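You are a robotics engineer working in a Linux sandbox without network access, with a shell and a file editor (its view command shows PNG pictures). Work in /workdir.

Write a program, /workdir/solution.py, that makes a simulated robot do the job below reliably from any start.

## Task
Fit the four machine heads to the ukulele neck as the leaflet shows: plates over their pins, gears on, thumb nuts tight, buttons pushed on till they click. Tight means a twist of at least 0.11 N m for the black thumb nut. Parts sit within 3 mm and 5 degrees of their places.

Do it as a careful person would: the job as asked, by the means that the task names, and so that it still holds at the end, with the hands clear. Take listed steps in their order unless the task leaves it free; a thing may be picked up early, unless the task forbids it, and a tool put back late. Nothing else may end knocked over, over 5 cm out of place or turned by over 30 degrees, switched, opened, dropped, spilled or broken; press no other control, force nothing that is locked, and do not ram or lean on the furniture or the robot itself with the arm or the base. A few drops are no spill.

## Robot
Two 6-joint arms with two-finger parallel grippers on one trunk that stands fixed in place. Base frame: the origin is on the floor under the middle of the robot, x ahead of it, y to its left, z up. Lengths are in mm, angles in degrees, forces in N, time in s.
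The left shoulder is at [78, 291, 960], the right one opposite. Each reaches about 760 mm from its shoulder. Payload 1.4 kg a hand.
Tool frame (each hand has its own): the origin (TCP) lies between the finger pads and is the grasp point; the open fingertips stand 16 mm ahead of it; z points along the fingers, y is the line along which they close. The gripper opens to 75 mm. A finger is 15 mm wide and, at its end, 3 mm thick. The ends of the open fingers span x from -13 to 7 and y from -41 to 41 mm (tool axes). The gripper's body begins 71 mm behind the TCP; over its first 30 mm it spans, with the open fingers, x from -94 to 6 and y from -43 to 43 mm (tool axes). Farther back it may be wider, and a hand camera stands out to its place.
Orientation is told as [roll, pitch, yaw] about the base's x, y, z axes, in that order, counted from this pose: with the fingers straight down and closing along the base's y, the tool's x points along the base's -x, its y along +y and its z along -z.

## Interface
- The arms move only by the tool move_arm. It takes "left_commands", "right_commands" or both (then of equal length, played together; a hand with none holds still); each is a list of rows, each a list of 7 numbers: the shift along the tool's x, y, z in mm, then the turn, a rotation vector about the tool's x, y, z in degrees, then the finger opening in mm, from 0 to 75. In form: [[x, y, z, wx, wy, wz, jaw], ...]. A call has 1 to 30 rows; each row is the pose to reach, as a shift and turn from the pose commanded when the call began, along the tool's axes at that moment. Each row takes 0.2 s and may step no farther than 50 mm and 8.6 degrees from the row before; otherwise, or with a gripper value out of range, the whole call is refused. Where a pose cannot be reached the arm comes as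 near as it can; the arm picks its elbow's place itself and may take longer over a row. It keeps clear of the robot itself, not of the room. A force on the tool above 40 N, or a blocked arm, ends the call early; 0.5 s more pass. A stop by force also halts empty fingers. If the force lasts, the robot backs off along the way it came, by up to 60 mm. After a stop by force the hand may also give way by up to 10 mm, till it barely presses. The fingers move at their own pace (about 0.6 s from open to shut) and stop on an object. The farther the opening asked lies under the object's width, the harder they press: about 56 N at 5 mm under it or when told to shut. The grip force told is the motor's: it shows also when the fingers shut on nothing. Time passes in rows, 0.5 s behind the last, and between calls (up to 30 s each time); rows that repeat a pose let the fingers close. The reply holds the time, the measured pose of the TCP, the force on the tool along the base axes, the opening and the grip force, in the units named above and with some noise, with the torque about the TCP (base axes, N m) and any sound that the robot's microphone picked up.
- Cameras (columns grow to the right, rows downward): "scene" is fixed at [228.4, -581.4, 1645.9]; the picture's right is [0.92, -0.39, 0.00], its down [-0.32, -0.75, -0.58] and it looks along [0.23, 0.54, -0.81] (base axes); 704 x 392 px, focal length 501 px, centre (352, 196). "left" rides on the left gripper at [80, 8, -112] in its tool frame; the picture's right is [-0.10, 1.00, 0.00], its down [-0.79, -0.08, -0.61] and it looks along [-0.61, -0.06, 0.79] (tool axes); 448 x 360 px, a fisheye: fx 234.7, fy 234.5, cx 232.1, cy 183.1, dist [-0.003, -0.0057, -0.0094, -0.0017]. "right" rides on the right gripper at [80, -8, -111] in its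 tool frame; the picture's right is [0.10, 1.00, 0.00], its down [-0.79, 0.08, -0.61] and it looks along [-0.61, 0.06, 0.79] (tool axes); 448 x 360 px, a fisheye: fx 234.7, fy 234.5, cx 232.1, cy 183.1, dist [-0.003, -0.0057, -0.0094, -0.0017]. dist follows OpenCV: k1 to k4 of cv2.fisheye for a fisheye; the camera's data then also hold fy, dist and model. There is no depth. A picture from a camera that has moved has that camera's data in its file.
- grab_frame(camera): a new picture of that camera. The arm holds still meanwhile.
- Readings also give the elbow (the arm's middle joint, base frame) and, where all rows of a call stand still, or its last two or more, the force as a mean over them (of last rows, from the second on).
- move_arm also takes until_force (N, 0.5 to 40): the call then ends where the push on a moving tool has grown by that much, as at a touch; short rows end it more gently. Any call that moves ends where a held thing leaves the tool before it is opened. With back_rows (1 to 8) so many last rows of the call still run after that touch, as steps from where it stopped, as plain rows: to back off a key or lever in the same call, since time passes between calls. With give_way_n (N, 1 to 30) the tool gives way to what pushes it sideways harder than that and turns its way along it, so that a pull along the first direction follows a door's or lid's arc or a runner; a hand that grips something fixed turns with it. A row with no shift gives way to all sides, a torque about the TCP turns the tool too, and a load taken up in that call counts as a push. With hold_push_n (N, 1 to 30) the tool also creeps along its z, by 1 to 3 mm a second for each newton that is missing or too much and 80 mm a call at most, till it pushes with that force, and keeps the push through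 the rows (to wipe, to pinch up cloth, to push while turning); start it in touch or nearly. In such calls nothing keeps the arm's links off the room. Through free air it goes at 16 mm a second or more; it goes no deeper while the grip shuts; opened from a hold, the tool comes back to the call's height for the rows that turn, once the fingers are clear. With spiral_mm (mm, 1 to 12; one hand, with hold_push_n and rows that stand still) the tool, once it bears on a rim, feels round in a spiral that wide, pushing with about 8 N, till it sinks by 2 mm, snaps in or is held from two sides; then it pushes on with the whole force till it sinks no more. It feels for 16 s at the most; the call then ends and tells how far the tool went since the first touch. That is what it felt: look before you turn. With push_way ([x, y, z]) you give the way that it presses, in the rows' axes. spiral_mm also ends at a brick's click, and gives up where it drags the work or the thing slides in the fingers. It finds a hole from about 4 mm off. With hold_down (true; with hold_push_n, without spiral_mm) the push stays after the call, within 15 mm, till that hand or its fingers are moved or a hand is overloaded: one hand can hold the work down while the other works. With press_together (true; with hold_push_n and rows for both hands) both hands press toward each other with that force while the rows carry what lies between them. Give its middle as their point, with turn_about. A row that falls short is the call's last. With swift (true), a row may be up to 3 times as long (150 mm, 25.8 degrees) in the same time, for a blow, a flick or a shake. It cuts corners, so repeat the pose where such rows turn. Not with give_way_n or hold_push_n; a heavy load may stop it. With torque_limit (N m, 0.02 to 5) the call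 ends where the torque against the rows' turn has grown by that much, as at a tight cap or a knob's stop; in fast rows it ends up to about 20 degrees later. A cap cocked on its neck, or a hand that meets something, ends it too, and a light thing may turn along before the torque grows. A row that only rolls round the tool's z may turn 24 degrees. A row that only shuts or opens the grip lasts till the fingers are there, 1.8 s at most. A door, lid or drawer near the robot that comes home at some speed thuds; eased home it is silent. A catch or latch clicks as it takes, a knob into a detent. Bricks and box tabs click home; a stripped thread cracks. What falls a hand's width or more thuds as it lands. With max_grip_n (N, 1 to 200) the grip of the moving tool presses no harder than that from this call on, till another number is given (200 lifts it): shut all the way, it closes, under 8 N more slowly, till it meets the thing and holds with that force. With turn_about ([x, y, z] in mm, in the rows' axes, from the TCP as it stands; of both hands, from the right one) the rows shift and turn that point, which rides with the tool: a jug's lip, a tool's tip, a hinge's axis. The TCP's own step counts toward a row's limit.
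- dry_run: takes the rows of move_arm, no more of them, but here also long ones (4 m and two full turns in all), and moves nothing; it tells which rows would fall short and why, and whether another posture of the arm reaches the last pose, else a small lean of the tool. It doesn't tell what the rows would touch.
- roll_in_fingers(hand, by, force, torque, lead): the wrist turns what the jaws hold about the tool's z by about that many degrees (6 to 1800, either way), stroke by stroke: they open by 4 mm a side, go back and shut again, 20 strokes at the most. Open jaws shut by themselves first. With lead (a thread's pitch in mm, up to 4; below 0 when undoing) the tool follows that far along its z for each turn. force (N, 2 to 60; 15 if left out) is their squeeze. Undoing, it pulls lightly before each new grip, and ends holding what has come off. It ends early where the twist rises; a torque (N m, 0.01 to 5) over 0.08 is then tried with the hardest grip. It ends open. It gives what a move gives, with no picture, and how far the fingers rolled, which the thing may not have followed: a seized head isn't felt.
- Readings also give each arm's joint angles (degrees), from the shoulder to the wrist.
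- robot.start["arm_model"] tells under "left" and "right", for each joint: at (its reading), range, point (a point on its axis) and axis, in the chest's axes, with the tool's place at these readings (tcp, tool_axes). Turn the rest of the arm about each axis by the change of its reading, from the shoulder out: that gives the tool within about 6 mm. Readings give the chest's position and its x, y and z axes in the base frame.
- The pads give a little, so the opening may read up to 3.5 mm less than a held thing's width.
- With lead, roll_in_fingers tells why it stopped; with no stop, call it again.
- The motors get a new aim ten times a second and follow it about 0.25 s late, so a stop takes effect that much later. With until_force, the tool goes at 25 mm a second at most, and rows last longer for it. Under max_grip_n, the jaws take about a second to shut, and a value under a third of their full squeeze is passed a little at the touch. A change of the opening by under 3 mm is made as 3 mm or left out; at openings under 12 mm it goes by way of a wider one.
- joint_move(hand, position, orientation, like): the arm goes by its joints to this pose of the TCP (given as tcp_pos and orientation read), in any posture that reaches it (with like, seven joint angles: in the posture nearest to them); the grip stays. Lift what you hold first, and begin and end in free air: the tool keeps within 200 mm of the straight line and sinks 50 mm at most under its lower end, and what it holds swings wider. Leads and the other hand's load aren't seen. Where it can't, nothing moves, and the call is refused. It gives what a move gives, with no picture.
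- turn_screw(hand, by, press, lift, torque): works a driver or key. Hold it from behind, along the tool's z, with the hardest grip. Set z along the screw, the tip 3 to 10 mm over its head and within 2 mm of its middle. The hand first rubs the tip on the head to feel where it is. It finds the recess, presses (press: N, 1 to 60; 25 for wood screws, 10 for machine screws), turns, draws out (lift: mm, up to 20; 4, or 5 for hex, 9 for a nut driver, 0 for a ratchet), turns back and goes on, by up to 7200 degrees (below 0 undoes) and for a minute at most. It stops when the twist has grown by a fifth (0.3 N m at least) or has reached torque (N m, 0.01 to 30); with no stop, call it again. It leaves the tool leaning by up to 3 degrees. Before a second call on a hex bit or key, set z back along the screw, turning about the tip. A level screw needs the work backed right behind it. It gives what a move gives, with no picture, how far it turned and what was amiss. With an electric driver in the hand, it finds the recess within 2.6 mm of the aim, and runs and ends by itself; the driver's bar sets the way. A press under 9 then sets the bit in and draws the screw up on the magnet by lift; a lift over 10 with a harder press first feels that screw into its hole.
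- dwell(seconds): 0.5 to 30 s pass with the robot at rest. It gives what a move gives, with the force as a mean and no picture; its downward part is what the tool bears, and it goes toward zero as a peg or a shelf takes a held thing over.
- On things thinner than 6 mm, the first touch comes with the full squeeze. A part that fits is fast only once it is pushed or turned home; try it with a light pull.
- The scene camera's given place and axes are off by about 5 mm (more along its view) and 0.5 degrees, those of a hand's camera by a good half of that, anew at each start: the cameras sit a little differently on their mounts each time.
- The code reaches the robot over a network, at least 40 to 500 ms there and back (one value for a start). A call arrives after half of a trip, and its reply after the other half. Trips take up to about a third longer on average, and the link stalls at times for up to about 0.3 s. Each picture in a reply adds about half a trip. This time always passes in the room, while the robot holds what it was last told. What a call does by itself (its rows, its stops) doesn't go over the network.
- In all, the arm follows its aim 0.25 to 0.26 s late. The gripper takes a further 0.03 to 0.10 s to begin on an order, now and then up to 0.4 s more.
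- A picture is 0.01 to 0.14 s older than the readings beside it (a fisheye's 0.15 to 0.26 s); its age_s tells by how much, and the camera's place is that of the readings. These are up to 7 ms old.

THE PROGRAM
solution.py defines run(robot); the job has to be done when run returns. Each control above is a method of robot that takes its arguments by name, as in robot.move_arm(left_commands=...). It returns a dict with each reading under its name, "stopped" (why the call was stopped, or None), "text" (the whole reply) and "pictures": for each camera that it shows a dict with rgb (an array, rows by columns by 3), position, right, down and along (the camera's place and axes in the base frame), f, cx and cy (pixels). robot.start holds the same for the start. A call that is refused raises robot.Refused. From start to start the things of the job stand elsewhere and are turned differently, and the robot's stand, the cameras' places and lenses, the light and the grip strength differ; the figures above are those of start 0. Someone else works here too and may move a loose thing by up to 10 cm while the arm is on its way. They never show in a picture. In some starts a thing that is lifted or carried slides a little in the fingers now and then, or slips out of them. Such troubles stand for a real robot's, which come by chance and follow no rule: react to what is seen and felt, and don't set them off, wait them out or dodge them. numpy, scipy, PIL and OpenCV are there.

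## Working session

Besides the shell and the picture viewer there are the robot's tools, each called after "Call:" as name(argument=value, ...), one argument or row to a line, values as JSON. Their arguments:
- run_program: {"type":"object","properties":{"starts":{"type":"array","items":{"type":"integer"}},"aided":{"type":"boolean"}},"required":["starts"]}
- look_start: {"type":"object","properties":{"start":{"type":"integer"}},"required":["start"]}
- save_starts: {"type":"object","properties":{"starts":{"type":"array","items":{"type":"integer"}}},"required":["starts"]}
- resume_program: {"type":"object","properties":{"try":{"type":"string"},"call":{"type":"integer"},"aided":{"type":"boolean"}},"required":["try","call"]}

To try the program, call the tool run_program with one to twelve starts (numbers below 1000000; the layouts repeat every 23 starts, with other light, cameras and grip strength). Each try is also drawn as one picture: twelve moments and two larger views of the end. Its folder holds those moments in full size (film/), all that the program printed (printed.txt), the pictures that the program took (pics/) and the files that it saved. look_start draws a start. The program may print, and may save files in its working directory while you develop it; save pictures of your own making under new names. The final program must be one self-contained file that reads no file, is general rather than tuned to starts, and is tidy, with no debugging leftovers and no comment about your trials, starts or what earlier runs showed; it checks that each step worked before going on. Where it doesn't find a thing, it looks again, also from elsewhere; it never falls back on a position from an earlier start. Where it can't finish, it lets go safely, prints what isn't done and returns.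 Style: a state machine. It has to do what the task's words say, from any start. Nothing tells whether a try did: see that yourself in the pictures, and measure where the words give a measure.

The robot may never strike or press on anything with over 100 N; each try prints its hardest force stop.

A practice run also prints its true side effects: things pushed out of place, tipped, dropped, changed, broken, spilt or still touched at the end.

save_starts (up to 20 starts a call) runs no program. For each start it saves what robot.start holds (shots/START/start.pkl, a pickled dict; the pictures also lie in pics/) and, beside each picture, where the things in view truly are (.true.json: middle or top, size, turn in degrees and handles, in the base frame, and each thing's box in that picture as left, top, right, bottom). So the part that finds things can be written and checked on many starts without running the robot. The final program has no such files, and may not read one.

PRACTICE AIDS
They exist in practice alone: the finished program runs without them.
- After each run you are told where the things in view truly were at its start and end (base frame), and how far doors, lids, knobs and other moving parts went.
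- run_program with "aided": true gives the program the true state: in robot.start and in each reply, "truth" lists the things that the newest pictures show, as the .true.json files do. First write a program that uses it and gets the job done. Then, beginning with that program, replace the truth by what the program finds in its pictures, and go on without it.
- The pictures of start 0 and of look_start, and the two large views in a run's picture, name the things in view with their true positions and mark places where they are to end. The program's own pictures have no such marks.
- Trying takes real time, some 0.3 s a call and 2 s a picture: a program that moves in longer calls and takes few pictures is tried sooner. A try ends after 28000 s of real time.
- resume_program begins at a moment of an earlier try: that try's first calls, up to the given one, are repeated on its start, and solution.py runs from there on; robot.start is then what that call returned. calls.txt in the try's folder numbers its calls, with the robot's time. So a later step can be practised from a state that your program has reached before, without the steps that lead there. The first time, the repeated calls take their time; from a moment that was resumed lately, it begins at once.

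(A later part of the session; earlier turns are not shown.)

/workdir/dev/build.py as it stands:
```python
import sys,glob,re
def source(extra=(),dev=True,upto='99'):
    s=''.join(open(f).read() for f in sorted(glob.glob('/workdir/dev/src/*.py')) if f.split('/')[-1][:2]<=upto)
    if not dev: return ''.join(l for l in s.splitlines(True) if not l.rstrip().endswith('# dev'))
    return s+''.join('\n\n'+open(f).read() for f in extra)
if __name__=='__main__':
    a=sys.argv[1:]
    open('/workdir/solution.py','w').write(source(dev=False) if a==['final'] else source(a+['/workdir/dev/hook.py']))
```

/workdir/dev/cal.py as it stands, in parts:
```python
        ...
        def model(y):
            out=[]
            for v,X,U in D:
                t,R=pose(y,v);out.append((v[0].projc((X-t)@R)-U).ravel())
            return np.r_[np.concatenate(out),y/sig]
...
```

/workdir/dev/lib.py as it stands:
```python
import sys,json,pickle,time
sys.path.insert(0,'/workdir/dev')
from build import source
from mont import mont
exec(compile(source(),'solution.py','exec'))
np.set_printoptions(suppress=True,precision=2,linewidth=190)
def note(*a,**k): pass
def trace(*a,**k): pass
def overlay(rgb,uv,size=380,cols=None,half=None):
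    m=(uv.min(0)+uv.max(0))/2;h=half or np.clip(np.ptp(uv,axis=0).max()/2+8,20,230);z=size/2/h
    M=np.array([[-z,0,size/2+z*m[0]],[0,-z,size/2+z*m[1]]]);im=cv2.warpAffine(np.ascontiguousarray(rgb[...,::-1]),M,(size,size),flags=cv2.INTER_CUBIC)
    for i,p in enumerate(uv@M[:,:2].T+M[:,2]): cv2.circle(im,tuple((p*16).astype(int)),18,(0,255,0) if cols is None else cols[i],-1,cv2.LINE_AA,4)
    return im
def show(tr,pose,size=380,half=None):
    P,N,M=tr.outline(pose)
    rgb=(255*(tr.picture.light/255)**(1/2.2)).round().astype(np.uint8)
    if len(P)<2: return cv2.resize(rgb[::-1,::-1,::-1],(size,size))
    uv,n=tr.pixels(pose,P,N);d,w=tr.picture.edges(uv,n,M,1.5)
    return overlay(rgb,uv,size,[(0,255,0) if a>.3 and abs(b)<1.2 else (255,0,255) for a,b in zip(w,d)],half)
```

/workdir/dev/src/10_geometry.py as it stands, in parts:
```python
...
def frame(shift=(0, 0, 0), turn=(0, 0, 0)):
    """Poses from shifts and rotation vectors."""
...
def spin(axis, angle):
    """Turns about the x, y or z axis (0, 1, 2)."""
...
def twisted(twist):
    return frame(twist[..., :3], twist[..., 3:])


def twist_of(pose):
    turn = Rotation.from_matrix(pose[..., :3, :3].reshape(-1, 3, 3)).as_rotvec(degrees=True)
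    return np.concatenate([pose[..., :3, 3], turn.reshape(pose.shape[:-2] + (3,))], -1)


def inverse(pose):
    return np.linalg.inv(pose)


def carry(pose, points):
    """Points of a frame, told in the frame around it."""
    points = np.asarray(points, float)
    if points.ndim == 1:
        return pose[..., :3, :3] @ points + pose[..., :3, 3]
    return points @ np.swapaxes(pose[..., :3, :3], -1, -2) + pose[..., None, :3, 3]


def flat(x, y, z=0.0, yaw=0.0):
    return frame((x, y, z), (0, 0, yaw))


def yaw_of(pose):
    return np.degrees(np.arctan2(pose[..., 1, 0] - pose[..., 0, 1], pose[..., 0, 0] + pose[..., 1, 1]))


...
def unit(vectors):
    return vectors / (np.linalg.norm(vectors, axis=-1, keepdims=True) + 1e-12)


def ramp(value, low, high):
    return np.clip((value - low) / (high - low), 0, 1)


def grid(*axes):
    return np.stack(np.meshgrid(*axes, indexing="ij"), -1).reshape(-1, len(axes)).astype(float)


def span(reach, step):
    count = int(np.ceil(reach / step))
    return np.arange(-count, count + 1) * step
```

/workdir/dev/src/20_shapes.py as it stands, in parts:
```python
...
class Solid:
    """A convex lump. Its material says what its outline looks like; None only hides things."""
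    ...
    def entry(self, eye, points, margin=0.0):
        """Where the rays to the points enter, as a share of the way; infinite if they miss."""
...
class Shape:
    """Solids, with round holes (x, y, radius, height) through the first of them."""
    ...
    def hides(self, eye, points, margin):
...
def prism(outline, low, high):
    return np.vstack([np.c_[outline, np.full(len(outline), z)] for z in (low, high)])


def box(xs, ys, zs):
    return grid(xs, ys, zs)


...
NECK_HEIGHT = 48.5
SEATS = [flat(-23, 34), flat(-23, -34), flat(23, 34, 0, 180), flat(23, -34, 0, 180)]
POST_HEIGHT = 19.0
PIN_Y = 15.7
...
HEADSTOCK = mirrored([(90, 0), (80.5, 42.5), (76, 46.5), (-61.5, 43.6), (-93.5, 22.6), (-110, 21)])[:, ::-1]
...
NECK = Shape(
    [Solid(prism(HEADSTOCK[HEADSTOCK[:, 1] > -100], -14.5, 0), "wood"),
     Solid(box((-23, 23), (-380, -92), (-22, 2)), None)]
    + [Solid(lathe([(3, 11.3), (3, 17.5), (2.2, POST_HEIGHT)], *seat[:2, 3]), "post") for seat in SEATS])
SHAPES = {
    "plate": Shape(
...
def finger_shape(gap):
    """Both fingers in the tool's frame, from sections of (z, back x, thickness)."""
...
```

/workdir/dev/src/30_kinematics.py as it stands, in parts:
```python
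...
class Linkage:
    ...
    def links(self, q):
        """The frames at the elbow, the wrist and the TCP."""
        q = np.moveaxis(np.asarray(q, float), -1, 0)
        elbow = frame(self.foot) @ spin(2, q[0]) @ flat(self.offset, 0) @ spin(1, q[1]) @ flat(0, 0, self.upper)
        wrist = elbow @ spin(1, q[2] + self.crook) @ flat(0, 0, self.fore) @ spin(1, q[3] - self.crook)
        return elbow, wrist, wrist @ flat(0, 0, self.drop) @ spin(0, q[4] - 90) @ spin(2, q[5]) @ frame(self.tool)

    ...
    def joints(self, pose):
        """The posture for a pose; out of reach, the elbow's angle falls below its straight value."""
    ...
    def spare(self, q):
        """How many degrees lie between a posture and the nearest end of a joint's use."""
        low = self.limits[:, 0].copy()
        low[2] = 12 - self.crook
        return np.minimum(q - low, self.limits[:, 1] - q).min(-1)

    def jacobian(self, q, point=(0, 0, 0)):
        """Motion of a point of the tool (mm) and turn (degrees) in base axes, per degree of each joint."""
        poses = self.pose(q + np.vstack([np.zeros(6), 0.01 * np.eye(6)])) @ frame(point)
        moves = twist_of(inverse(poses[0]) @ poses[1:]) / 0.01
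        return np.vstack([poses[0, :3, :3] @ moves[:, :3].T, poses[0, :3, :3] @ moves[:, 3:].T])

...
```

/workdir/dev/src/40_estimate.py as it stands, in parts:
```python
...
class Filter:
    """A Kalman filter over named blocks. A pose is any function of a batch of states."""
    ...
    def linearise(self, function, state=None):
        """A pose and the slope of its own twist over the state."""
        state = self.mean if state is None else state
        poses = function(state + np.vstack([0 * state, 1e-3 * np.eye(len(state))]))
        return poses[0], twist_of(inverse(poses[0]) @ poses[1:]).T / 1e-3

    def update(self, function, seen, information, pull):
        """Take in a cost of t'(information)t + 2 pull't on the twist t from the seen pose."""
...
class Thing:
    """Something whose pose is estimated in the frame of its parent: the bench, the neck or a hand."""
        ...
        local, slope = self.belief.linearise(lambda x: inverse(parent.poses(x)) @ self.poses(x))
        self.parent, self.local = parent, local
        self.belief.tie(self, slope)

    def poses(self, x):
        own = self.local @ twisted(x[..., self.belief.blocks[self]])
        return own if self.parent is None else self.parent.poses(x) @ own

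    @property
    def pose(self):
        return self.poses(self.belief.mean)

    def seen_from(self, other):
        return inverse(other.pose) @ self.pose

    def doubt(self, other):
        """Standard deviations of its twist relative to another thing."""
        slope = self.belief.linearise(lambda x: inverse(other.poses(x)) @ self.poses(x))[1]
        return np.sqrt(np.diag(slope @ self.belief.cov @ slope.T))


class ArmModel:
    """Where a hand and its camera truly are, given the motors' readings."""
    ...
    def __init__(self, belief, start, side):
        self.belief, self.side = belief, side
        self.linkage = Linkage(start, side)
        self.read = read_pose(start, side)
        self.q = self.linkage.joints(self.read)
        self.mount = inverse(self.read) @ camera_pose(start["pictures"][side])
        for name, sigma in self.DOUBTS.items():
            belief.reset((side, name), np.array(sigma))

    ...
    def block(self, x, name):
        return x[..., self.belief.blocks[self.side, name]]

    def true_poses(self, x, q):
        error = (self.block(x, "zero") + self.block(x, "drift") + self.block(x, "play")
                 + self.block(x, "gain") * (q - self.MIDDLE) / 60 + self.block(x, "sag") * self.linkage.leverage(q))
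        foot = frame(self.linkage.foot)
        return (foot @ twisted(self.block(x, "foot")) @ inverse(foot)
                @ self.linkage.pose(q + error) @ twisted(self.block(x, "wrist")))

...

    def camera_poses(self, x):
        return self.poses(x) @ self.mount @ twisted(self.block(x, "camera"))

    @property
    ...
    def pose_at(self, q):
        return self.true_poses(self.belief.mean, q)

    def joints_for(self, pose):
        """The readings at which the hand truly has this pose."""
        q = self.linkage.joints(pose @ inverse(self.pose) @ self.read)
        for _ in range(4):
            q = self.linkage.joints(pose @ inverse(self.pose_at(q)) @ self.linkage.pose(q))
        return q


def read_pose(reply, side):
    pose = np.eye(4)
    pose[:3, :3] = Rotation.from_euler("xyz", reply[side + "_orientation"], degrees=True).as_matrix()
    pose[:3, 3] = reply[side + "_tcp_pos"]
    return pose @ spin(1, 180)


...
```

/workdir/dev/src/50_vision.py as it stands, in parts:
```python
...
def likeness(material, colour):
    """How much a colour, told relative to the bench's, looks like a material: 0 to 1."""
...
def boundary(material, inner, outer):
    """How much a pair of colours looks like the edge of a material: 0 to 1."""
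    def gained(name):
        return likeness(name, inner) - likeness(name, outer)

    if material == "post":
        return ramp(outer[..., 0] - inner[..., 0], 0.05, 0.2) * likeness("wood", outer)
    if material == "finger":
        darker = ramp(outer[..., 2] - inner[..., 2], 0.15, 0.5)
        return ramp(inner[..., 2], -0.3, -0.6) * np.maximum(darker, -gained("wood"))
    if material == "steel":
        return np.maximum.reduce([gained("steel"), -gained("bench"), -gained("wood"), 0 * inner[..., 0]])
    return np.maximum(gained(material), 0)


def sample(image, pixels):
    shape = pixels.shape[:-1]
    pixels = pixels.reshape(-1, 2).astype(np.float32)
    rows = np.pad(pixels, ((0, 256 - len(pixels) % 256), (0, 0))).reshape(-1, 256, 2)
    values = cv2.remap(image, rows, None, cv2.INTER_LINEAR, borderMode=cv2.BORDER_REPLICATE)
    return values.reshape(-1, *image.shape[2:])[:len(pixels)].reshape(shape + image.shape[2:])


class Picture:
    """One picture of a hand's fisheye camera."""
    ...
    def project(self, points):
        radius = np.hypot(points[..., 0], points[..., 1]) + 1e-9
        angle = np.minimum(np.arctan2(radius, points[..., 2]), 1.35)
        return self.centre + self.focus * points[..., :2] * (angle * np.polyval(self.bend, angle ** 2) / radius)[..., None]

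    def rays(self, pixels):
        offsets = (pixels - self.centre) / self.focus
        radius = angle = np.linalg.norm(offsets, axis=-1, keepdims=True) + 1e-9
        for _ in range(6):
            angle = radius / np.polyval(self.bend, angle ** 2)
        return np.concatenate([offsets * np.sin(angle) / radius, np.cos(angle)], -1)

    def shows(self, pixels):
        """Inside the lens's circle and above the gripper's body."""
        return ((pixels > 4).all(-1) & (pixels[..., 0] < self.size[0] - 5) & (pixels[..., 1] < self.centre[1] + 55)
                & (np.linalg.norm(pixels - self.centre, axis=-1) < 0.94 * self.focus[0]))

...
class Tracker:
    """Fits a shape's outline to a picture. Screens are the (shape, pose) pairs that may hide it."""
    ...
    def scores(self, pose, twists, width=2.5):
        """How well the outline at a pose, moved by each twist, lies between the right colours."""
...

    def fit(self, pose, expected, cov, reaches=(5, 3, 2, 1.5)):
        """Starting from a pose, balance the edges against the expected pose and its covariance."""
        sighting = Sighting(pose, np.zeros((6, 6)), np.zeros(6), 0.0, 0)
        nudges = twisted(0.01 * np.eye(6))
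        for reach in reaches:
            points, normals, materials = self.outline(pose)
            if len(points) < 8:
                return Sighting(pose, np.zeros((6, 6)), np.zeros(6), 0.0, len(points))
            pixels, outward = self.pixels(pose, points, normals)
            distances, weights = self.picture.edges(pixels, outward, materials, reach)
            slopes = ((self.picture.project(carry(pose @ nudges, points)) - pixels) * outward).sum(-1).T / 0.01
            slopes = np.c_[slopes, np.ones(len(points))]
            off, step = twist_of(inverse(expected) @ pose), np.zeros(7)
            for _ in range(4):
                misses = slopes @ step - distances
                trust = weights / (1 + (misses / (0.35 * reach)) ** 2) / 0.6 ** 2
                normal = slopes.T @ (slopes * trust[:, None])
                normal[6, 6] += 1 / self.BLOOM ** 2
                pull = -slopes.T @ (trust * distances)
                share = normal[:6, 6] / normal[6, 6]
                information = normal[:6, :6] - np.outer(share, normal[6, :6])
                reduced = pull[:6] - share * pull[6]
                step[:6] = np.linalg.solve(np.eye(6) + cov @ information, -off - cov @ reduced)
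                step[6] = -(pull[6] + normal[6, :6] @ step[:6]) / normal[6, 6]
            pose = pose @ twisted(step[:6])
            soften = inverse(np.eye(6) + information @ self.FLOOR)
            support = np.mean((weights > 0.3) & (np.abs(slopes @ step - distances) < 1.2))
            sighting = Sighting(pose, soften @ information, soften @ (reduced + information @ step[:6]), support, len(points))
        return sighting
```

```bash
cd /workdir
python3 - <<'E'
p='dev/src/20_shapes.py';s=open(p).read()
s=s.replace('''SHAPES = {''','''LEAFLET = Shape([Solid(prism([(0, -210), (0, 210), (3, -210), (3, 210)], 0, 297) @ spin(1, 30)[:3, :3].T, "paper")])
PLATFORM = Shape([Solid(box((-65, 165), (-412, 412), (850, 897)), None)])
SHAPES = {''')
open(p,'w').write(s)
p='dev/src/50_vision.py';s=open(p).read()
s=s.replace('''    if material == "steel":
        return np.maximum.reduce''','''    if material == "paper":
        brighter = 0.7 * ramp(inner[..., 2] - outer[..., 2], 0.05, 0.25) * likeness("ivory", inner)
        return np.maximum(brighter, likeness("bench", outer) * likeness("steel", inner))
    if material == "steel":
        return np.maximum.reduce''')
s=s.replace('''    def fit(self, pose, expected''','''    def find(self, expected, cov):
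        """Fit near the expected pose; where that is in doubt, search by trial poses first."""
        random = np.random.default_rng(0)
        points = self.outline(expected)[0][::4]
        if len(points) < 2:
            return self.fit(expected, expected, cov)
        pose, spread, size = expected, cov, self.picture.focus[0] * self.shape.radius / np.linalg.norm(expected[:3, 3])
        for _ in range(4):
            twists = random.multivariate_normal(np.zeros(6), 1.5 * spread, 500, check_valid="ignore")
            moves = self.picture.project(carry(pose @ twisted(twists[:40]), points)) - self.picture.project(carry(pose, points))
            blur = np.sqrt(np.mean(moves ** 2))
            if blur < 1.8:
                break
            best = twists[np.argsort(-self.scores(pose, twists, np.clip(blur / 2, 2, max(2, min(size / 5, 9)))))[:20]]
            pose, spread = pose @ twisted((best[0] + np.median(best, axis=0)) / 2), np.cov(best.T) * 0.7 + 0.02 * spread
        return self.fit(pose, expected, cov, (5, 3, 2, 1.5) if blur > 1 or pose is not expected else (3, 2, 1.5))

    def fit(self, pose, expected''')
open(p,'w').write(s)
p='dev/src/40_estimate.py';s=open(p).read()
s=s.replace('''    def camera_poses(self, x):
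        return self.poses(x) @ self.mount @ twisted(self.block(x, "camera"))
''','''    def camera_poses(self, x, q):
        return self.true_poses(x, q) @ self.mount @ twisted(self.block(x, "camera"))
''').replace('''    @property
    def camera(self):
        return self.camera_poses(self.belief.mean)

''','')
open(p,'w').write(s)
E
cat > dev/src/60_arm.py <<'E'


# -------------------------------------------------------------------------------------- motion

class Trouble(Exception):
    """A step did not go as meant."""


class Arm:
    """Sends one arm along joint postures and keeps track of the pose it was last told."""

    STEP_MM, STEP_DEGREES = 36, 6

    def __init__(self, robot, belief, side):
        self.robot, self.side = robot, side
        self.model = ArmModel(belief, robot.start, side)
        self.linkage = self.model.linkage
        self.reply = robot.start
        self.aim, self.aim_known = self.model.read, False
        self.jaw = min(self.gap, 75)
        self.held = None

    @property
    def gap(self):
        return self.reply[self.side + "_finger_gap"]

    @property
    def force(self):
        return np.array(self.reply.get(self.side + "_mean force", self.reply[self.side + "_force"]))

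    @property
    def pose(self):
        return self.model.pose

    @property
    def aimed_joints(self):
        return self.linkage.joints(self.aim)

    def send(self, postures, jaws=None, **options):
        """Play one row per posture. Returns why the robot ended early, if it did."""
        poses = self.linkage.pose(np.array(postures))
        jaws = np.broadcast_to(self.jaw if jaws is None else jaws, len(poses))
        while len(poses):
            twists = twist_of(inverse(self.aim) @ poses[:30])
            count = max(1, int(np.cumprod(np.linalg.norm(twists[:, 3:], axis=1) < 140).sum()))
            rows = np.c_[twists[:count], np.clip(jaws[:count], 0, 75)].tolist()
            self.reply = self.robot.move_arm(**{self.side + "_commands": rows}, **options)
            self.model.note(self.reply)
            self.aim, self.jaw = poses[count - 1], jaws[count - 1]
            ended = self.reply["stopped"] or next((key for key in self.reply if "out of reach" in key), None)
            if ended:
                self.aim, self.aim_known = self.model.read, False
                return ended
            poses, jaws = poses[count:], jaws[count:]
        return None

    def between(self, postures, step=STEP_MM):
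        """Rows from the present aim through these postures."""
        rows = [self.aimed_joints]
        for goal in postures:
            poses = self.linkage.pose(np.linspace(rows[-1], goal, 13))
            twists = twist_of(inverse(poses[:-1]) @ poses[1:]) * 12
            need = max(np.linalg.norm(twists[:, :3], axis=1).max() / step,
                       np.linalg.norm(twists[:, 3:], axis=1).max() / self.STEP_DEGREES)
            rows += list(np.linspace(rows[-1], goal, int(need) + 2)[1:])
        return rows[1:]

    def wobble(self, q, point, size=1.0):
        """A small turn about a point of the tool that moves every joint beyond its friction."""
        turn = carry(spin(2, q[0]), (1.0, 0.9, 0.5))
        slope = self.linkage.jacobian(q, point)
        return size * np.linalg.solve(slope.T @ slope + 0.01 * np.eye(6), slope.T @ np.r_[0, 0, 0, turn])

    def settling(self, q, point=TIP, size=1.0, count=8):
        """Rows that rock ever less about a posture, so that friction leaves the joints right there."""
        swing = self.wobble(q, point, size)
        return [q + swing * (1 - k / count) * (-1) ** k for k in range(count + 1)]

    def move(self, postures, jaw=None, settle=False, step=STEP_MM):
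        """Go through free air."""
        rows = self.between(postures, step)
        ended = self.send(rows + (self.settling(rows[-1]) if settle else []), jaw)
        if ended:
            raise Trouble(f"the {self.side} arm ended early: {ended}")
        if settle and not self.aim_known:
            self.aim, self.aim_known = self.model.read, True
E
cat > dev/src/65_room.py <<'E'


# ----------------------------------------------------------------------------------- the room

def box_distance(points, low, high):
    over = np.maximum(np.subtract(low, points), points - high)
    return np.linalg.norm(np.maximum(over, 0), axis=-1) + np.minimum(over.max(-1), 0)


def hand_balls(gap):
    """Balls (x, y, z, radius) that cover the hand; the first eight are the fingers' ends."""
    ends = [(5.5, 1.5, 15, 1.5), (-3, 1.5, 15, 1.5), (4, 3, 0, 3), (-16, 2.5, 0, 3)]
    roots = [(1, 6, -20, 6), (-35, 5, -20, 6), (-3, 10, -42, 10), (-32, 9, -42, 10), (-62, 8, -42, 10),
             (-5, 12, -62, 12), (-45, 12, -62, 12), (-83, 12, -62, 12)]
    fingers = [(x, way * (gap / 2 + y), z, r) for x, y, z, r in ends + roots for way in (-1, 1)]
    body = [(x, y, -86, 17) for x in (-10, -44, -78) for y in (-30, 30)]
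    return np.array(fingers + body + [(-44, 0, -125, 34), (-44, 0, -170, 40), (30, 0, -140, 12), (86, 0, -119, 24)], float)


class Heights:
    """How high things stand on the bench, carved out of the views that show it bare."""

    CELL, CORNER, CELLS = 3.0, np.array([0.0, -750.0]), (310, 500)
    LEVELS = np.array([4, 12, 24, 40, 60, 90, 130, 180, 240.0])

    def __init__(self, shop):
        self.floor = shop.bench.pose[2, 3]
        self.cells = self.CORNER + self.CELL * grid(*map(np.arange, self.CELLS))
        standing = np.ones(len(self.cells), bool)
        self.layers = []
        for level in self.LEVELS:
            points = np.c_[self.cells, np.full(len(self.cells), self.floor + level)][standing]
            seen, clear, bare = sum(view.votes(points, shop) for view in shop.survey)
            if not self.layers:
                self.bare = ((bare >= 1) & (bare >= 0.7 * seen)).reshape(self.CELLS)
            standing[standing] = (seen > 0) & (clear < 0.25 * seen)
            layer = standing.reshape(self.CELLS).astype(np.uint8)
            self.layers.append(cv2.morphologyEx(layer, cv2.MORPH_OPEN, np.ones((3, 3), np.uint8)))
        self.distances = None

    def leave_out(self, parts):
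        """Parts are kept track of one by one, so their places count as bare here."""
        for part in parts:
            near = np.linalg.norm(self.cells - part.middle[:2], axis=1) < part.shape.radius + 7
            self.bare |= near.reshape(self.CELLS)
            for layer in self.layers:
                layer[near.reshape(self.CELLS)] = 0
        self.distances = np.dstack([self.spread(1 - layer) for layer in self.layers])

    def spread(self, free):
        return np.minimum(cv2.distanceTransform(free.astype(np.uint8), cv2.DIST_L2, 5) * self.CELL, 300)

    def at(self, table, points):
        index = np.clip(np.round((points[..., :2] - self.CORNER) / self.CELL), 0, np.subtract(self.CELLS, 1)).astype(int)
        return table[index[..., 0], index[..., 1]]

    def distance(self, points):
        tops = self.floor + np.append(self.LEVELS[1:], 300)
        return np.hypot(self.at(self.distances, points), np.maximum(points[..., 2:] - tops, 0)).min(-1)


class View:
    """A picture with the readings that belong to it."""

    def __init__(self, picture, arm):
        self.picture, self.model, self.q = picture, arm.model, arm.model.q
        self.fingers = finger_shape(round(arm.gap, 1))

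    def cameras(self, x):
        return self.model.camera_poses(x, self.q)

    @property
    def camera(self):
        return self.cameras(self.model.belief.mean)

    @functools.cached_property
    def open_pixels(self):
        """Where the picture shows the room and not the hand."""
        pixels = grid(*map(np.arange, self.picture.size // 4)) * 4 + 1.5
        into = inverse(self.model.pose_at(self.q)) @ self.camera
        hidden = self.fingers.hides(into[:3, 3], carry(into, 400 * self.picture.rays(pixels)), 2.5)
        mask = (self.picture.shows(pixels) & ~hidden).reshape(self.picture.size // 4).T
        return cv2.resize(mask.astype(np.float32), self.picture.size.tolist(), interpolation=cv2.INTER_NEAREST)

    def colours(self, points):
        """The colours that the picture has at points of the room, and which of them it shows."""
        pixels = self.picture.project(carry(inverse(self.camera), points))
        return sample(self.picture.colour, pixels), sample(self.open_pixels, pixels) > 0.5

    def votes(self, points, shop):
        """For each point: seen; seen in front of something known; seen in front of the bench."""
        colour, shown = self.colours(points)
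        eye = self.camera[:3, 3]
        shown &= np.linalg.norm(points - eye, axis=1) < 650
        shown[shown] = ~PLATFORM.hides(eye, 2 * points[shown] - eye, 10)
        for thing in (shop.leaflet, shop.neck):
            into = inverse(thing.pose)
            shown[shown] = ~thing.shape.hides(carry(into, eye), carry(into, 3 * points[shown] - 2 * eye), 8)
        bare = likeness("bench", colour) > 0.5
        wooden = (colour[:, 0] > 0.1) & (colour[:, 1] > -0.05) & (colour[:, 2] > -1.5)
        return np.array([shown, shown & (bare | wooden), shown & bare], int)
E
sed -i 's/^POST_HEIGHT = 19.0/TIP = np.array([1.2, 0, 16.3])\nPOST_HEIGHT = 19.0/' dev/src/20_shapes.py
python3 - <<'E'
p='/workdir/dev/src/40_estimate.py';s=open(p).read()
s=s.replace('''    def seen_from(''','''    @property
    def middle(self):
        return carry(self.pose, self.shape.middle)

    def seen_from(''')
open(p,'w').write(s)
E
cat > dev/src/70_shop.py <<'E'


class Shop:
    """What is known about the bench and both arms, with the means to look and to move safely."""

    def __init__(self, robot):
        self.robot, self.belief = robot, Filter()
        self.arms = [Arm(robot, self.belief, side) for side in SIDES]
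        self.bench_colours = {side: np.array([0.2, 0.44, 4.8]) for side in SIDES}
        self.bench = self.neck = self.leaflet = self.heights = None
        self.parts, self.survey = [], []

    def other(self, arm):
        return self.arms[1 - self.arms.index(arm)]

    # ---- looking

    def look(self, arm):
        """Take a picture and set the hand's pose right by the neck, if it shows."""
        data = self.robot.grab_frame(camera=arm.side)["pictures"][arm.side]
        picture = Picture(data, self.bench_colours[arm.side])
        self.bench_colours[arm.side] = picture.bench_colour
        view = View(picture, arm)
        view.anchored = self.neck is not None and self.measure(view, self.neck, 0.45, 40)
        return view

    def tracker(self, view, shape, thing=None):
        into = inverse(view.camera)
        screens = [(view.fingers, into @ view.model.pose_at(view.q)), (PLATFORM, into)]
        screens += [(other.shape, into @ other.pose) for other in [self.neck, self.leaflet] + self.parts
                    if other is not None and other is not thing]
        return Tracker(view.picture, shape, screens)

    def measure(self, view, thing, support=0.5, count=12):
        """Correct the estimates by a thing's outline. False if the picture doesn't bear it out."""
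        return self.take_in(self.tracker(view, thing.shape, thing), support, count,
                            lambda x: inverse(view.cameras(x)) @ thing.poses(x), thing.kind)

    def measure_fingers(self, view):
        return self.take_in(Tracker(view.picture, view.fingers, []), 0.6, 40,
                            lambda x: inverse(view.cameras(x)) @ view.model.true_poses(x, view.q), "fingers")

    def take_in(self, tracker, support, count, function, name):
        expected, slope = self.belief.linearise(function)
        cov = slope @ self.belief.cov @ slope.T
        sighting = tracker.find(expected, cov)
        off = twist_of(inverse(expected) @ sighting.pose)
        surprise = np.sqrt(off @ np.linalg.solve(cov + 1e-3 * np.eye(6), off))
        good = sighting.support >= support and sighting.count >= count and surprise < 7
        trace("sight", name, tracker, sighting, off, cov, surprise, good)  # dev
        if good:
            self.belief.update(function, sighting.pose, sighting.information, sighting.pull)
        return good

    # ---- keeping clear

    def distances(self, arm, points, skip=None):
        """From points to the nearest obstacle but the bench's top, the neck and the loose parts."""
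        found = [box_distance(points, PLATFORM.corners.min(0), PLATFORM.corners.max(0)) - 8]
        other = self.other(arm)
        elbow, wrist, tool = other.linkage.links(other.model.q)
        balls = [*np.linspace(elbow[:3, 3], wrist[:3, 3], 4), *carry(tool, [(-44, 0, -150), (-44, 0, -50), (60, 0, -115)])]
        found.append(np.linalg.norm(points[..., None, :] - balls, axis=-1).min(-1) - 85)
        if self.leaflet is not None:
            local = carry(inverse(self.leaflet.pose @ spin(1, 30)), points)
            found.append(box_distance(local, (0, -210, -100), (150, 210, 297)))
        if self.heights is not None:
            found.append(self.heights.distance(points))
        return np.min(found, axis=0)

    def clearance(self, arm, q, gap, skip=None, working=False):
        """The least room round the hand in each posture. At work, the fingers' ends may touch down."""
        balls = hand_balls(gap)
        points = carry(arm.model.pose_at(q), balls[:, :3])
        room = self.distances(arm, points)
        ends = 8 if working else 0
        if self.neck is not None:
            local = carry(inverse(self.neck.pose), points)
            below = np.minimum.reduce([
                box_distance(local, (-48, -112, -60), (48, 92, 0)), box_distance(local, (-30, -400, -60), (30, -100, 4)),
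                box_distance(local, (-36, -45, 0), (36, 45, 21)), local[..., 2] + NECK_HEIGHT])
            if working:
                beside = np.minimum(box_distance(local, (-48, -112, -60), (48, 92, -8)),
                                    box_distance(local, (-30, -400, -60), (30, -100, 4)))
                below = np.where(local[..., 2] > -5, np.inf, beside) if False else below
                below[..., :ends] = np.where(local[..., :ends, 2] > -5, 99, beside[..., :ends])
            room = np.minimum(room, below)
        for part in self.parts:
            if part is not skip and part is not arm.held and part.parent is self.bench:
                local = carry(inverse(part.pose), points)
                room = np.minimum(room, box_distance(local, part.shape.corners.min(0), part.shape.corners.max(0)))
        return (room - balls[:, 3]).min(-1)

    def travel(self, arm, goal, jaw=None, settle=True):
        """Go to a true pose of the hand, rising and drawing in as far as the way needs."""
        start, end = arm.aimed_joints, arm.model.joints_for(goal)
        gap = max(arm.gap, jaw or 0)
        need = min(22.0 if arm.held is None else 28.0, self.clearance(arm, np.array([start, end]), gap).min() - 1.5)
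        routes = []
        for rise, draw in itertools.product((0, 30, 60, 100, 150, 220), (0, 40, 100)):
            top = min(arm.pose[2, 3], goal[2, 3]) + rise
            vias = [self.drawn_in(arm, q, top, draw) for q in (start, end)]
            stops = [start, *vias, end]
            route = np.concatenate([np.linspace(a, b, count) for a, b, count in zip(stops, stops[1:], (5, 14, 5))])
            if arm.linkage.spare(route).min() > min(1, arm.linkage.spare(np.array([start, end])).min() - 0.1):
                room = self.clearance(arm, route, gap)
                short = max(need - room.min(), 0) + max(22 - room[7:-7].min(), 0) * ramp(np.abs(end - start).max(), 5, 12)
                routes.append((30 * short + rise + draw, stops[1:]))
                if short == 0 and draw == 0:
                    break
        if not routes:
            raise Trouble("no way leads there")
        arm.move(min(routes, key=lambda route: route[0])[1], jaw, settle)

    @staticmethod
    def drawn_in(arm, q, top, draw):
        pose = arm.linkage.pose(q)
        pose[:2, 3] -= draw * unit(pose[:2, 3] - arm.linkage.foot[:2])
        pose[2, 3] += max(top - arm.model.pose_at(q)[2, 3], 0)
        return arm.linkage.joints(pose)

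    def park(self, arm):
        swing = 12 * np.sign(arm.linkage.foot[1])
        goal = lookout(arm, swing, 240, 50, 0)
        if np.linalg.norm(arm.pose[:3, 3] - goal[:3, 3]) > 30:
            self.travel(arm, goal, settle=False)


def hand_pose(place, heading, tilt, point=TIP):
    """The hand with a point of it at a place, the fingers leaning toward a heading and closing level."""
    return frame(place) @ spin(2, heading) @ spin(1, 180 - np.asarray(tilt, float)) @ frame(-np.asarray(point))


def lookout(arm, swing, out, up, tilt, turn=0):
    """A pose told from the arm's own shoulder."""
    place = carry(frame(arm.linkage.foot) @ spin(2, swing) @ frame(np.stack(np.broadcast_arrays(out, 0, up), -1)), (0, 0, 0))
    return hand_pose(place, np.add(swing, turn), tilt, (0, 0, 0))
E
sed -i '/if False else below/d' dev/src/70_shop.py
cat > dev/src/75_survey.py <<'E'


# -------------------------------------------------------------------------------------- survey

def find_neck(shop):
    """Look about from high up and match the neck's shape to the mahogany that shows."""
    views = []
    for inward, turn in ((-5, 0), (30, 10), (10, -35), (25, 45)):
        for arm in shop.arms:
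            way = -np.sign(arm.linkage.foot[1])
            shop.travel(arm, lookout(arm, way * inward, 250, 50, 18, way * turn), 75)
            views.append(shop.look(arm))
            shop.measure_fingers(views[-1])
        if len(views) >= 4:
            merit, x, y, z, yaw = max(match_neck(views, z) for z in arm.linkage.foot[2] - np.arange(120, 241, 30))
            trace("neck", merit, x, y, z, yaw)  # dev
            if merit > 0.4:
                shop.bench = Thing(shop.belief, "bench", None, None, flat(0, 0, z - NECK_HEIGHT), [0, 0, 25, 0, 0, 0])
                shop.neck = Thing(shop.belief, "neck", NECK, shop.bench, flat(x, y, NECK_HEIGHT, yaw), [25, 25, 0.2, 0.05, 0.05, 5])
                return views
    raise Trouble("the neck is not to be seen")


def match_neck(views, z):
    cells = grid(np.arange(100, 900, 6), np.arange(-700, 700, 6), [z])
    total, count = np.zeros((2, len(cells)), np.float32)
    for view in views:
        colour, shown = view.colours(cells)
        weight = shown / np.linalg.norm(cells - view.camera[:3, 3], axis=1) ** 4 * 400 ** 4
        total += weight * likeness("wood", colour) * ramp(colour[:, 1], 0.25, 0.15)
        count += weight
    wood = (total / (count + 0.05)).reshape(134, 234)
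    best = []
    for yaw in range(-90, 91, 5):
        stencil = np.zeros((121, 121), np.uint8)
        for outline in (HEADSTOCK, grid((-22, 22), (-330, -100))[[0, 1, 3, 2]]):
            corners = carry(spin(2, yaw), np.c_[outline, 0 * outline[:, 0]])[:, 1::-1] / 6 + 60
            cv2.fillConvexPoly(stencil, cv2.convexHull(np.round(corners).astype(np.int32)), 1)
        rim = cv2.dilate(stencil, np.ones((11, 11), np.uint8)) - stencil
        merit = cv2.filter2D(wood, -1, (stencil / stencil.sum() - rim / rim.sum()).astype(np.float32), borderType=cv2.BORDER_CONSTANT)
        best.append((merit.max(), *cells[merit.argmax()], yaw))
    return max(best)


def find_leaflet(shop):
    """Try the leaflet at all places behind the neck against the survey's pictures."""
    guesses = grid(np.arange(30, 220, 8), np.arange(-280, 1, 12), np.arange(-24, 25, 3))
    middle = shop.neck.pose @ flat(110, -140, -NECK_HEIGHT)
    twists = np.zeros((len(guesses), 6))
    twists[:, [0, 1, 5]] = guesses - (110, -140, 0)
    merit = 0
    for view in shop.survey:
        merit = merit + shop.tracker(view, LEAFLET).sparse_scores(inverse(view.camera) @ middle, twists)
    local = inverse(shop.bench.pose) @ middle @ twisted(twists[np.argmax(merit)])
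    trace("leaflet", guesses[np.argmax(merit)], merit.max())  # dev
    shop.leaflet = Thing(shop.belief, "leaflet", LEAFLET, shop.bench, local, [6, 8, 0, 0, 0, 2])


def viewpoints(shop, arm, target, distances, lowest):
    """Postures, clear of everything, from which the camera has the target well in view."""
    options = grid(distances, span(105, 15), np.arange(-20, 41, 10))
    bearing = np.degrees(np.arctan2(*(target[:2] - arm.linkage.foot[:2])[::-1]))
    gaze = unit(np.array([0, -0.28, 1.0]))
    points = carry(arm.model.mount, options[:, :1] * gaze)
    poses = hand_pose(target, bearing + options[:, 1], options[:, 2], points)
    q = arm.model.joints_for(poses)
    tips = carry(poses, TIP)
    fit = (arm.linkage.spare(q) > 6) & (tips[:, 2] > shop.bench.pose[2, 3] + lowest)
    fit[fit] = shop.clearance(arm, q[fit], 75) > 25
    return poses[fit], options[fit]


def calibrate(shop, arm, distances, lowest, count):
    """See the headstock from postures that differ as much as they can."""
    taken, seen = [], 0
    for _ in range(count + 2):
        poses, options = viewpoints(shop, arm, shop.neck.pose[:3, 3], distances, lowest)
        if seen == count or not len(poses):
            break
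        marks = options / (60, 60, 18)
        if taken:
            merit = np.linalg.norm(marks[:, None] - taken, axis=2).min(1) - 0.5 * marks[:, 0] - 0.3 * np.abs(marks[:, 1])
        else:
            merit = -np.abs(marks[:, 1]) - 0.5 * marks[:, 0]
        taken.append(marks[merit.argmax()])
        shop.travel(arm, poses[merit.argmax()], 75)
        view = shop.look(arm)
        shop.survey.append(view)
        seen += view.anchored
    return seen


def cover(shop, arm, cells, wanted, count, height=190):
    """Take the views that show most of the cells; wanted tells how many more views each needs."""
    options = grid(span(75, 15), np.arange(200, 481, 40), (-15, 0, 15), span(80, 40))
    poses = lookout(arm, options[:, 0], options[:, 1], shop.bench.pose[2, 3] + height - arm.linkage.foot[2], options[:, 2], options[:, 3])
    q = arm.model.joints_for(poses)
    local = carry(inverse(shop.neck.pose) @ poses, (0, 0, 0))
    fit = (arm.linkage.spare(q) > 6) & (np.abs(local[:, 1]) < 330) & (local[:, 0] < 40)
    fit[fit] = shop.clearance(arm, q[fit], 75) > 30
    poses, sample_view = poses[fit], next(view for view in shop.survey if view.model is arm.model)
    worth = []
    for camera in poses @ arm.model.mount:
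        shown = sample(sample_view.open_pixels, sample_view.picture.project(carry(inverse(camera), cells))) > 0.5
        for shape, pose in ((PLATFORM, np.eye(4)), (NECK, shop.neck.pose), (LEAFLET, shop.leaflet.pose)):
            into = inverse(pose)
            shown[shown] = shape.solids[0].entry(carry(into, camera[:3, 3]), carry(into, cells[shown]), 15) > 1
        worth.append(shown * ramp(np.linalg.norm(cells - camera[:3, 3], axis=1), 560, 380))
    worth, views = np.array(worth), []
    for _ in range(count * (len(poses) > 0)):
        gains = worth @ np.maximum(wanted, 0) ** 2
        best = gains.argmax()
        if gains[best] < 0.02 * len(cells):
            break
        wanted -= worth[best]
        shop.travel(arm, poses[best], 75)
        views.append(shop.look(arm))
        worth[np.linalg.norm((poses @ arm.model.mount - poses[best] @ arm.model.mount)[:, :3, 3], axis=1) < 60] = 0
    return views


def bench_cells(shop):
    """Points all over the part of the bench that the arms can get at."""
    cells = carry(shop.neck.pose, grid(np.arange(-320, 281, 30), np.arange(-440, 441, 30), [4 - NECK_HEIGHT]))
    reach = np.min([np.linalg.norm(cells[:, :2] - arm.linkage.foot[:2], axis=1) for arm in shop.arms], axis=0)
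    return cells[(reach < 760) & (shop.distances(shop.arms[0], cells) > 0)]


def survey(shop):
    lookouts = find_neck(shop)
    shop.survey = []
    arms = sorted(shop.arms, key=lambda arm: np.linalg.norm(arm.linkage.foot - shop.neck.pose[:3, 3]))
    for arm in arms:
        shop.park(shop.other(arm))
        if not calibrate(shop, arm, (260, 320, 400, 500), 190, 3):
            raise Trouble(f"the {arm.side} camera does not make out the headstock")
    shop.survey += lookouts
    find_leaflet(shop)
    cells = bench_cells(shop)
    wanted = np.full(len(cells), 3.0)
    for arm in arms[::-1]:
        shop.park(shop.other(arm))
        calibrate(shop, arm, (180, 220), 95, 2)
        shop.survey += cover(shop, arm, cells, wanted, 5)
    shop.heights = Heights(shop)
    shop.heights.leave_out([])
E
python3 - <<'E'
p='/workdir/dev/src/50_vision.py';s=open(p).read()
s=s.replace('''    def find(self''','''    def sparse_scores(self, pose, twists):
        """Like scores, for far-flung twists of a big flat shape: sums up what shows of its outline."""
        points, normals, materials = self.shape.outline(inverse(pose)[:3, 3], 25)
        pixels, outward = self.pixels(pose @ twisted(twists), points, normals)
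        inner, outer = (sample(self.picture.colour, pixels + way * 4 * outward) for way in (-1, 1))
        return (boundary(materials[0], inner, outer) * self.picture.shows(pixels)).sum(1)

    def find(self''')
open(p,'w').write(s)
E
cat > dev/hook.py <<'E'
import pickle as _pickle, traceback as _tb, time as _time
_LOG=[];_OUT=[]
def note(*a):
    print(f'[{len(_LOG)} t={_LOG[-1][2].get("t",0) if _LOG and _LOG[-1][2] else 0:.0f}]',*[np.round(x,2) if isinstance(x,(np.ndarray,float)) else x for x in a])
def trace(tag,*a):
    if tag=='sight':
        name,tr,g,off,cov,sur,good=a
        if g.count>=8: note('  see',name,'ok' if good else 'NO',f'sup {g.support:.2f} n {g.count} sur {sur:.1f}',off)
    else: note(tag,*a)
class _Rec:
    def __init__(s,r): s._r=r;s.start=r.start;s.Refused=r.Refused
    def __getattr__(s,name):
        def call(**k):
            try: out=getattr(s._r,name)(**k)
            except s._r.Refused as e:
                _LOG.append((name,k,{'refused':str(e)}));raise
            rec={a:b for a,b in out.items() if a!='pictures'}
            if out.get('pictures'): rec['pictures']={c:{a:b for a,b in p.items() if a!='rgb'} for c,p in out['pictures'].items()}
            if 't' not in rec and _LOG: rec['t']=_LOG[-1][2].get('t',0)
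            _LOG.append((name,k,rec));return out
        return call
_run=run
def run(robot):
    np.set_printoptions(suppress=True,precision=2,linewidth=200)
    t0=_time.process_time()
    try: _run(_Rec(robot))
    finally:
        _pickle.dump((robot.start,_LOG),open('log.pkl','wb'))
        print('\n'*30+f'cpu {_time.process_time()-t0:.0f}')
E
cat > dev/x_survey.py <<'E'
def run(robot):
    shop=Shop(robot); survey(shop)
    note('neck',shop.neck.pose[:3,3],yaw_of(shop.neck.pose),'leaflet',shop.leaflet.pose[:3,3],yaw_of(shop.leaflet.pose))
    arm=min(shop.arms,key=lambda arm: np.linalg.norm(arm.linkage.foot - shop.neck.pose[:3, 3]))
    shop.park(shop.other(arm))
    note('REPEAT');rng=np.random.default_rng(0)
    for k in range(10):
        goal=shop.neck.pose@hand_pose(np.r_[-23,34,30]+(rng.normal(0,1.5,3) if k>3 else 0),0,25)
        shop.travel(arm,goal,30) if k==0 else arm.move([arm.model.joints_for(goal)],settle=True)
        a=carry(arm.pose,TIP);shop.look(arm);note('err before',a-carry(goal,TIP),'after',carry(arm.pose,TIP)-carry(goal,TIP))
    note('PRESS')
    for dz in (10,3,1,0,-1,-2,-3,-5,-7,-5,-2,0,3):
        goal=shop.neck.pose@hand_pose([0,0,dz+2.2],0,25)
        q=arm.model.joints_for(goal)
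        if dz==10: arm.move([arm.model.joints_for(frame((0,0,20))@goal)],10)
        e=arm.send(arm.between([q])+arm.settling(q,size=.7,count=6)+[q])
        note(dz,e,carry(arm.pose,TIP)-carry(goal,TIP),arm.force,arm.model.q-q)
    arm.move([arm.model.joints_for(frame((0,0,50))@goal)],10)
E
python3 dev/build.py dev/x_survey.py && cat > dev/fake.py <<'E'
from lib import *
class Fake:
    "perfect kinematics, start pictures only: for catching slips of the pen"
    class Refused(Exception): pass
    def __init__(s,n):
        s.start=pickle.load(open(f'shots/{n}/start.pkl','rb'));s.pose={d:read_pose(s.start,d) for d in SIDES};s.r=dict(s.start);s.n=0
    def move_arm(s,**k):
        s.n+=1;r=dict(s.r)
        for d in SIDES:
            rows=k.get(d+'_commands')
            if rows:
                a=np.array([[0]*7]+rows);df=np.diff(a,axis=0)
                assert len(rows)<=30 and np.linalg.norm(df[:,:3],axis=1).max()<50 and np.linalg.norm(df[:,3:6],axis=1).max()<8.6,df
                T=s.pose[d]=s.pose[d]@twisted(a[-1,:6]);r[d+'_tcp_pos']=T[:3,3];r[d+'_orientation']=Rotation.from_matrix((T@spin(1,180))[:3,:3]).as_euler('xyz',degrees=True);r[d+'_finger_gap']=a[-1,6]
        s.r=r;return r
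    def grab_frame(s,camera): return {'pictures':{camera:s.start['pictures'][camera]}}
E
cat > dev/t1.py <<'E'
from fake import *
import lib
r=Fake(16);shop=Shop(r)
lib.match_neck=lambda v,z,f=match_neck:(f(v,z),(1,452,-20,788,0))[1]
lib.Shop.measure=lambda *a,f=Shop.measure:(f(*a[:3],2),True)[1]
t=time.time();survey(shop);print(r.n,len(shop.survey),time.time()-t)
E
python3 dev/t1.py
```

```text
29 24 6.206043481826782
```

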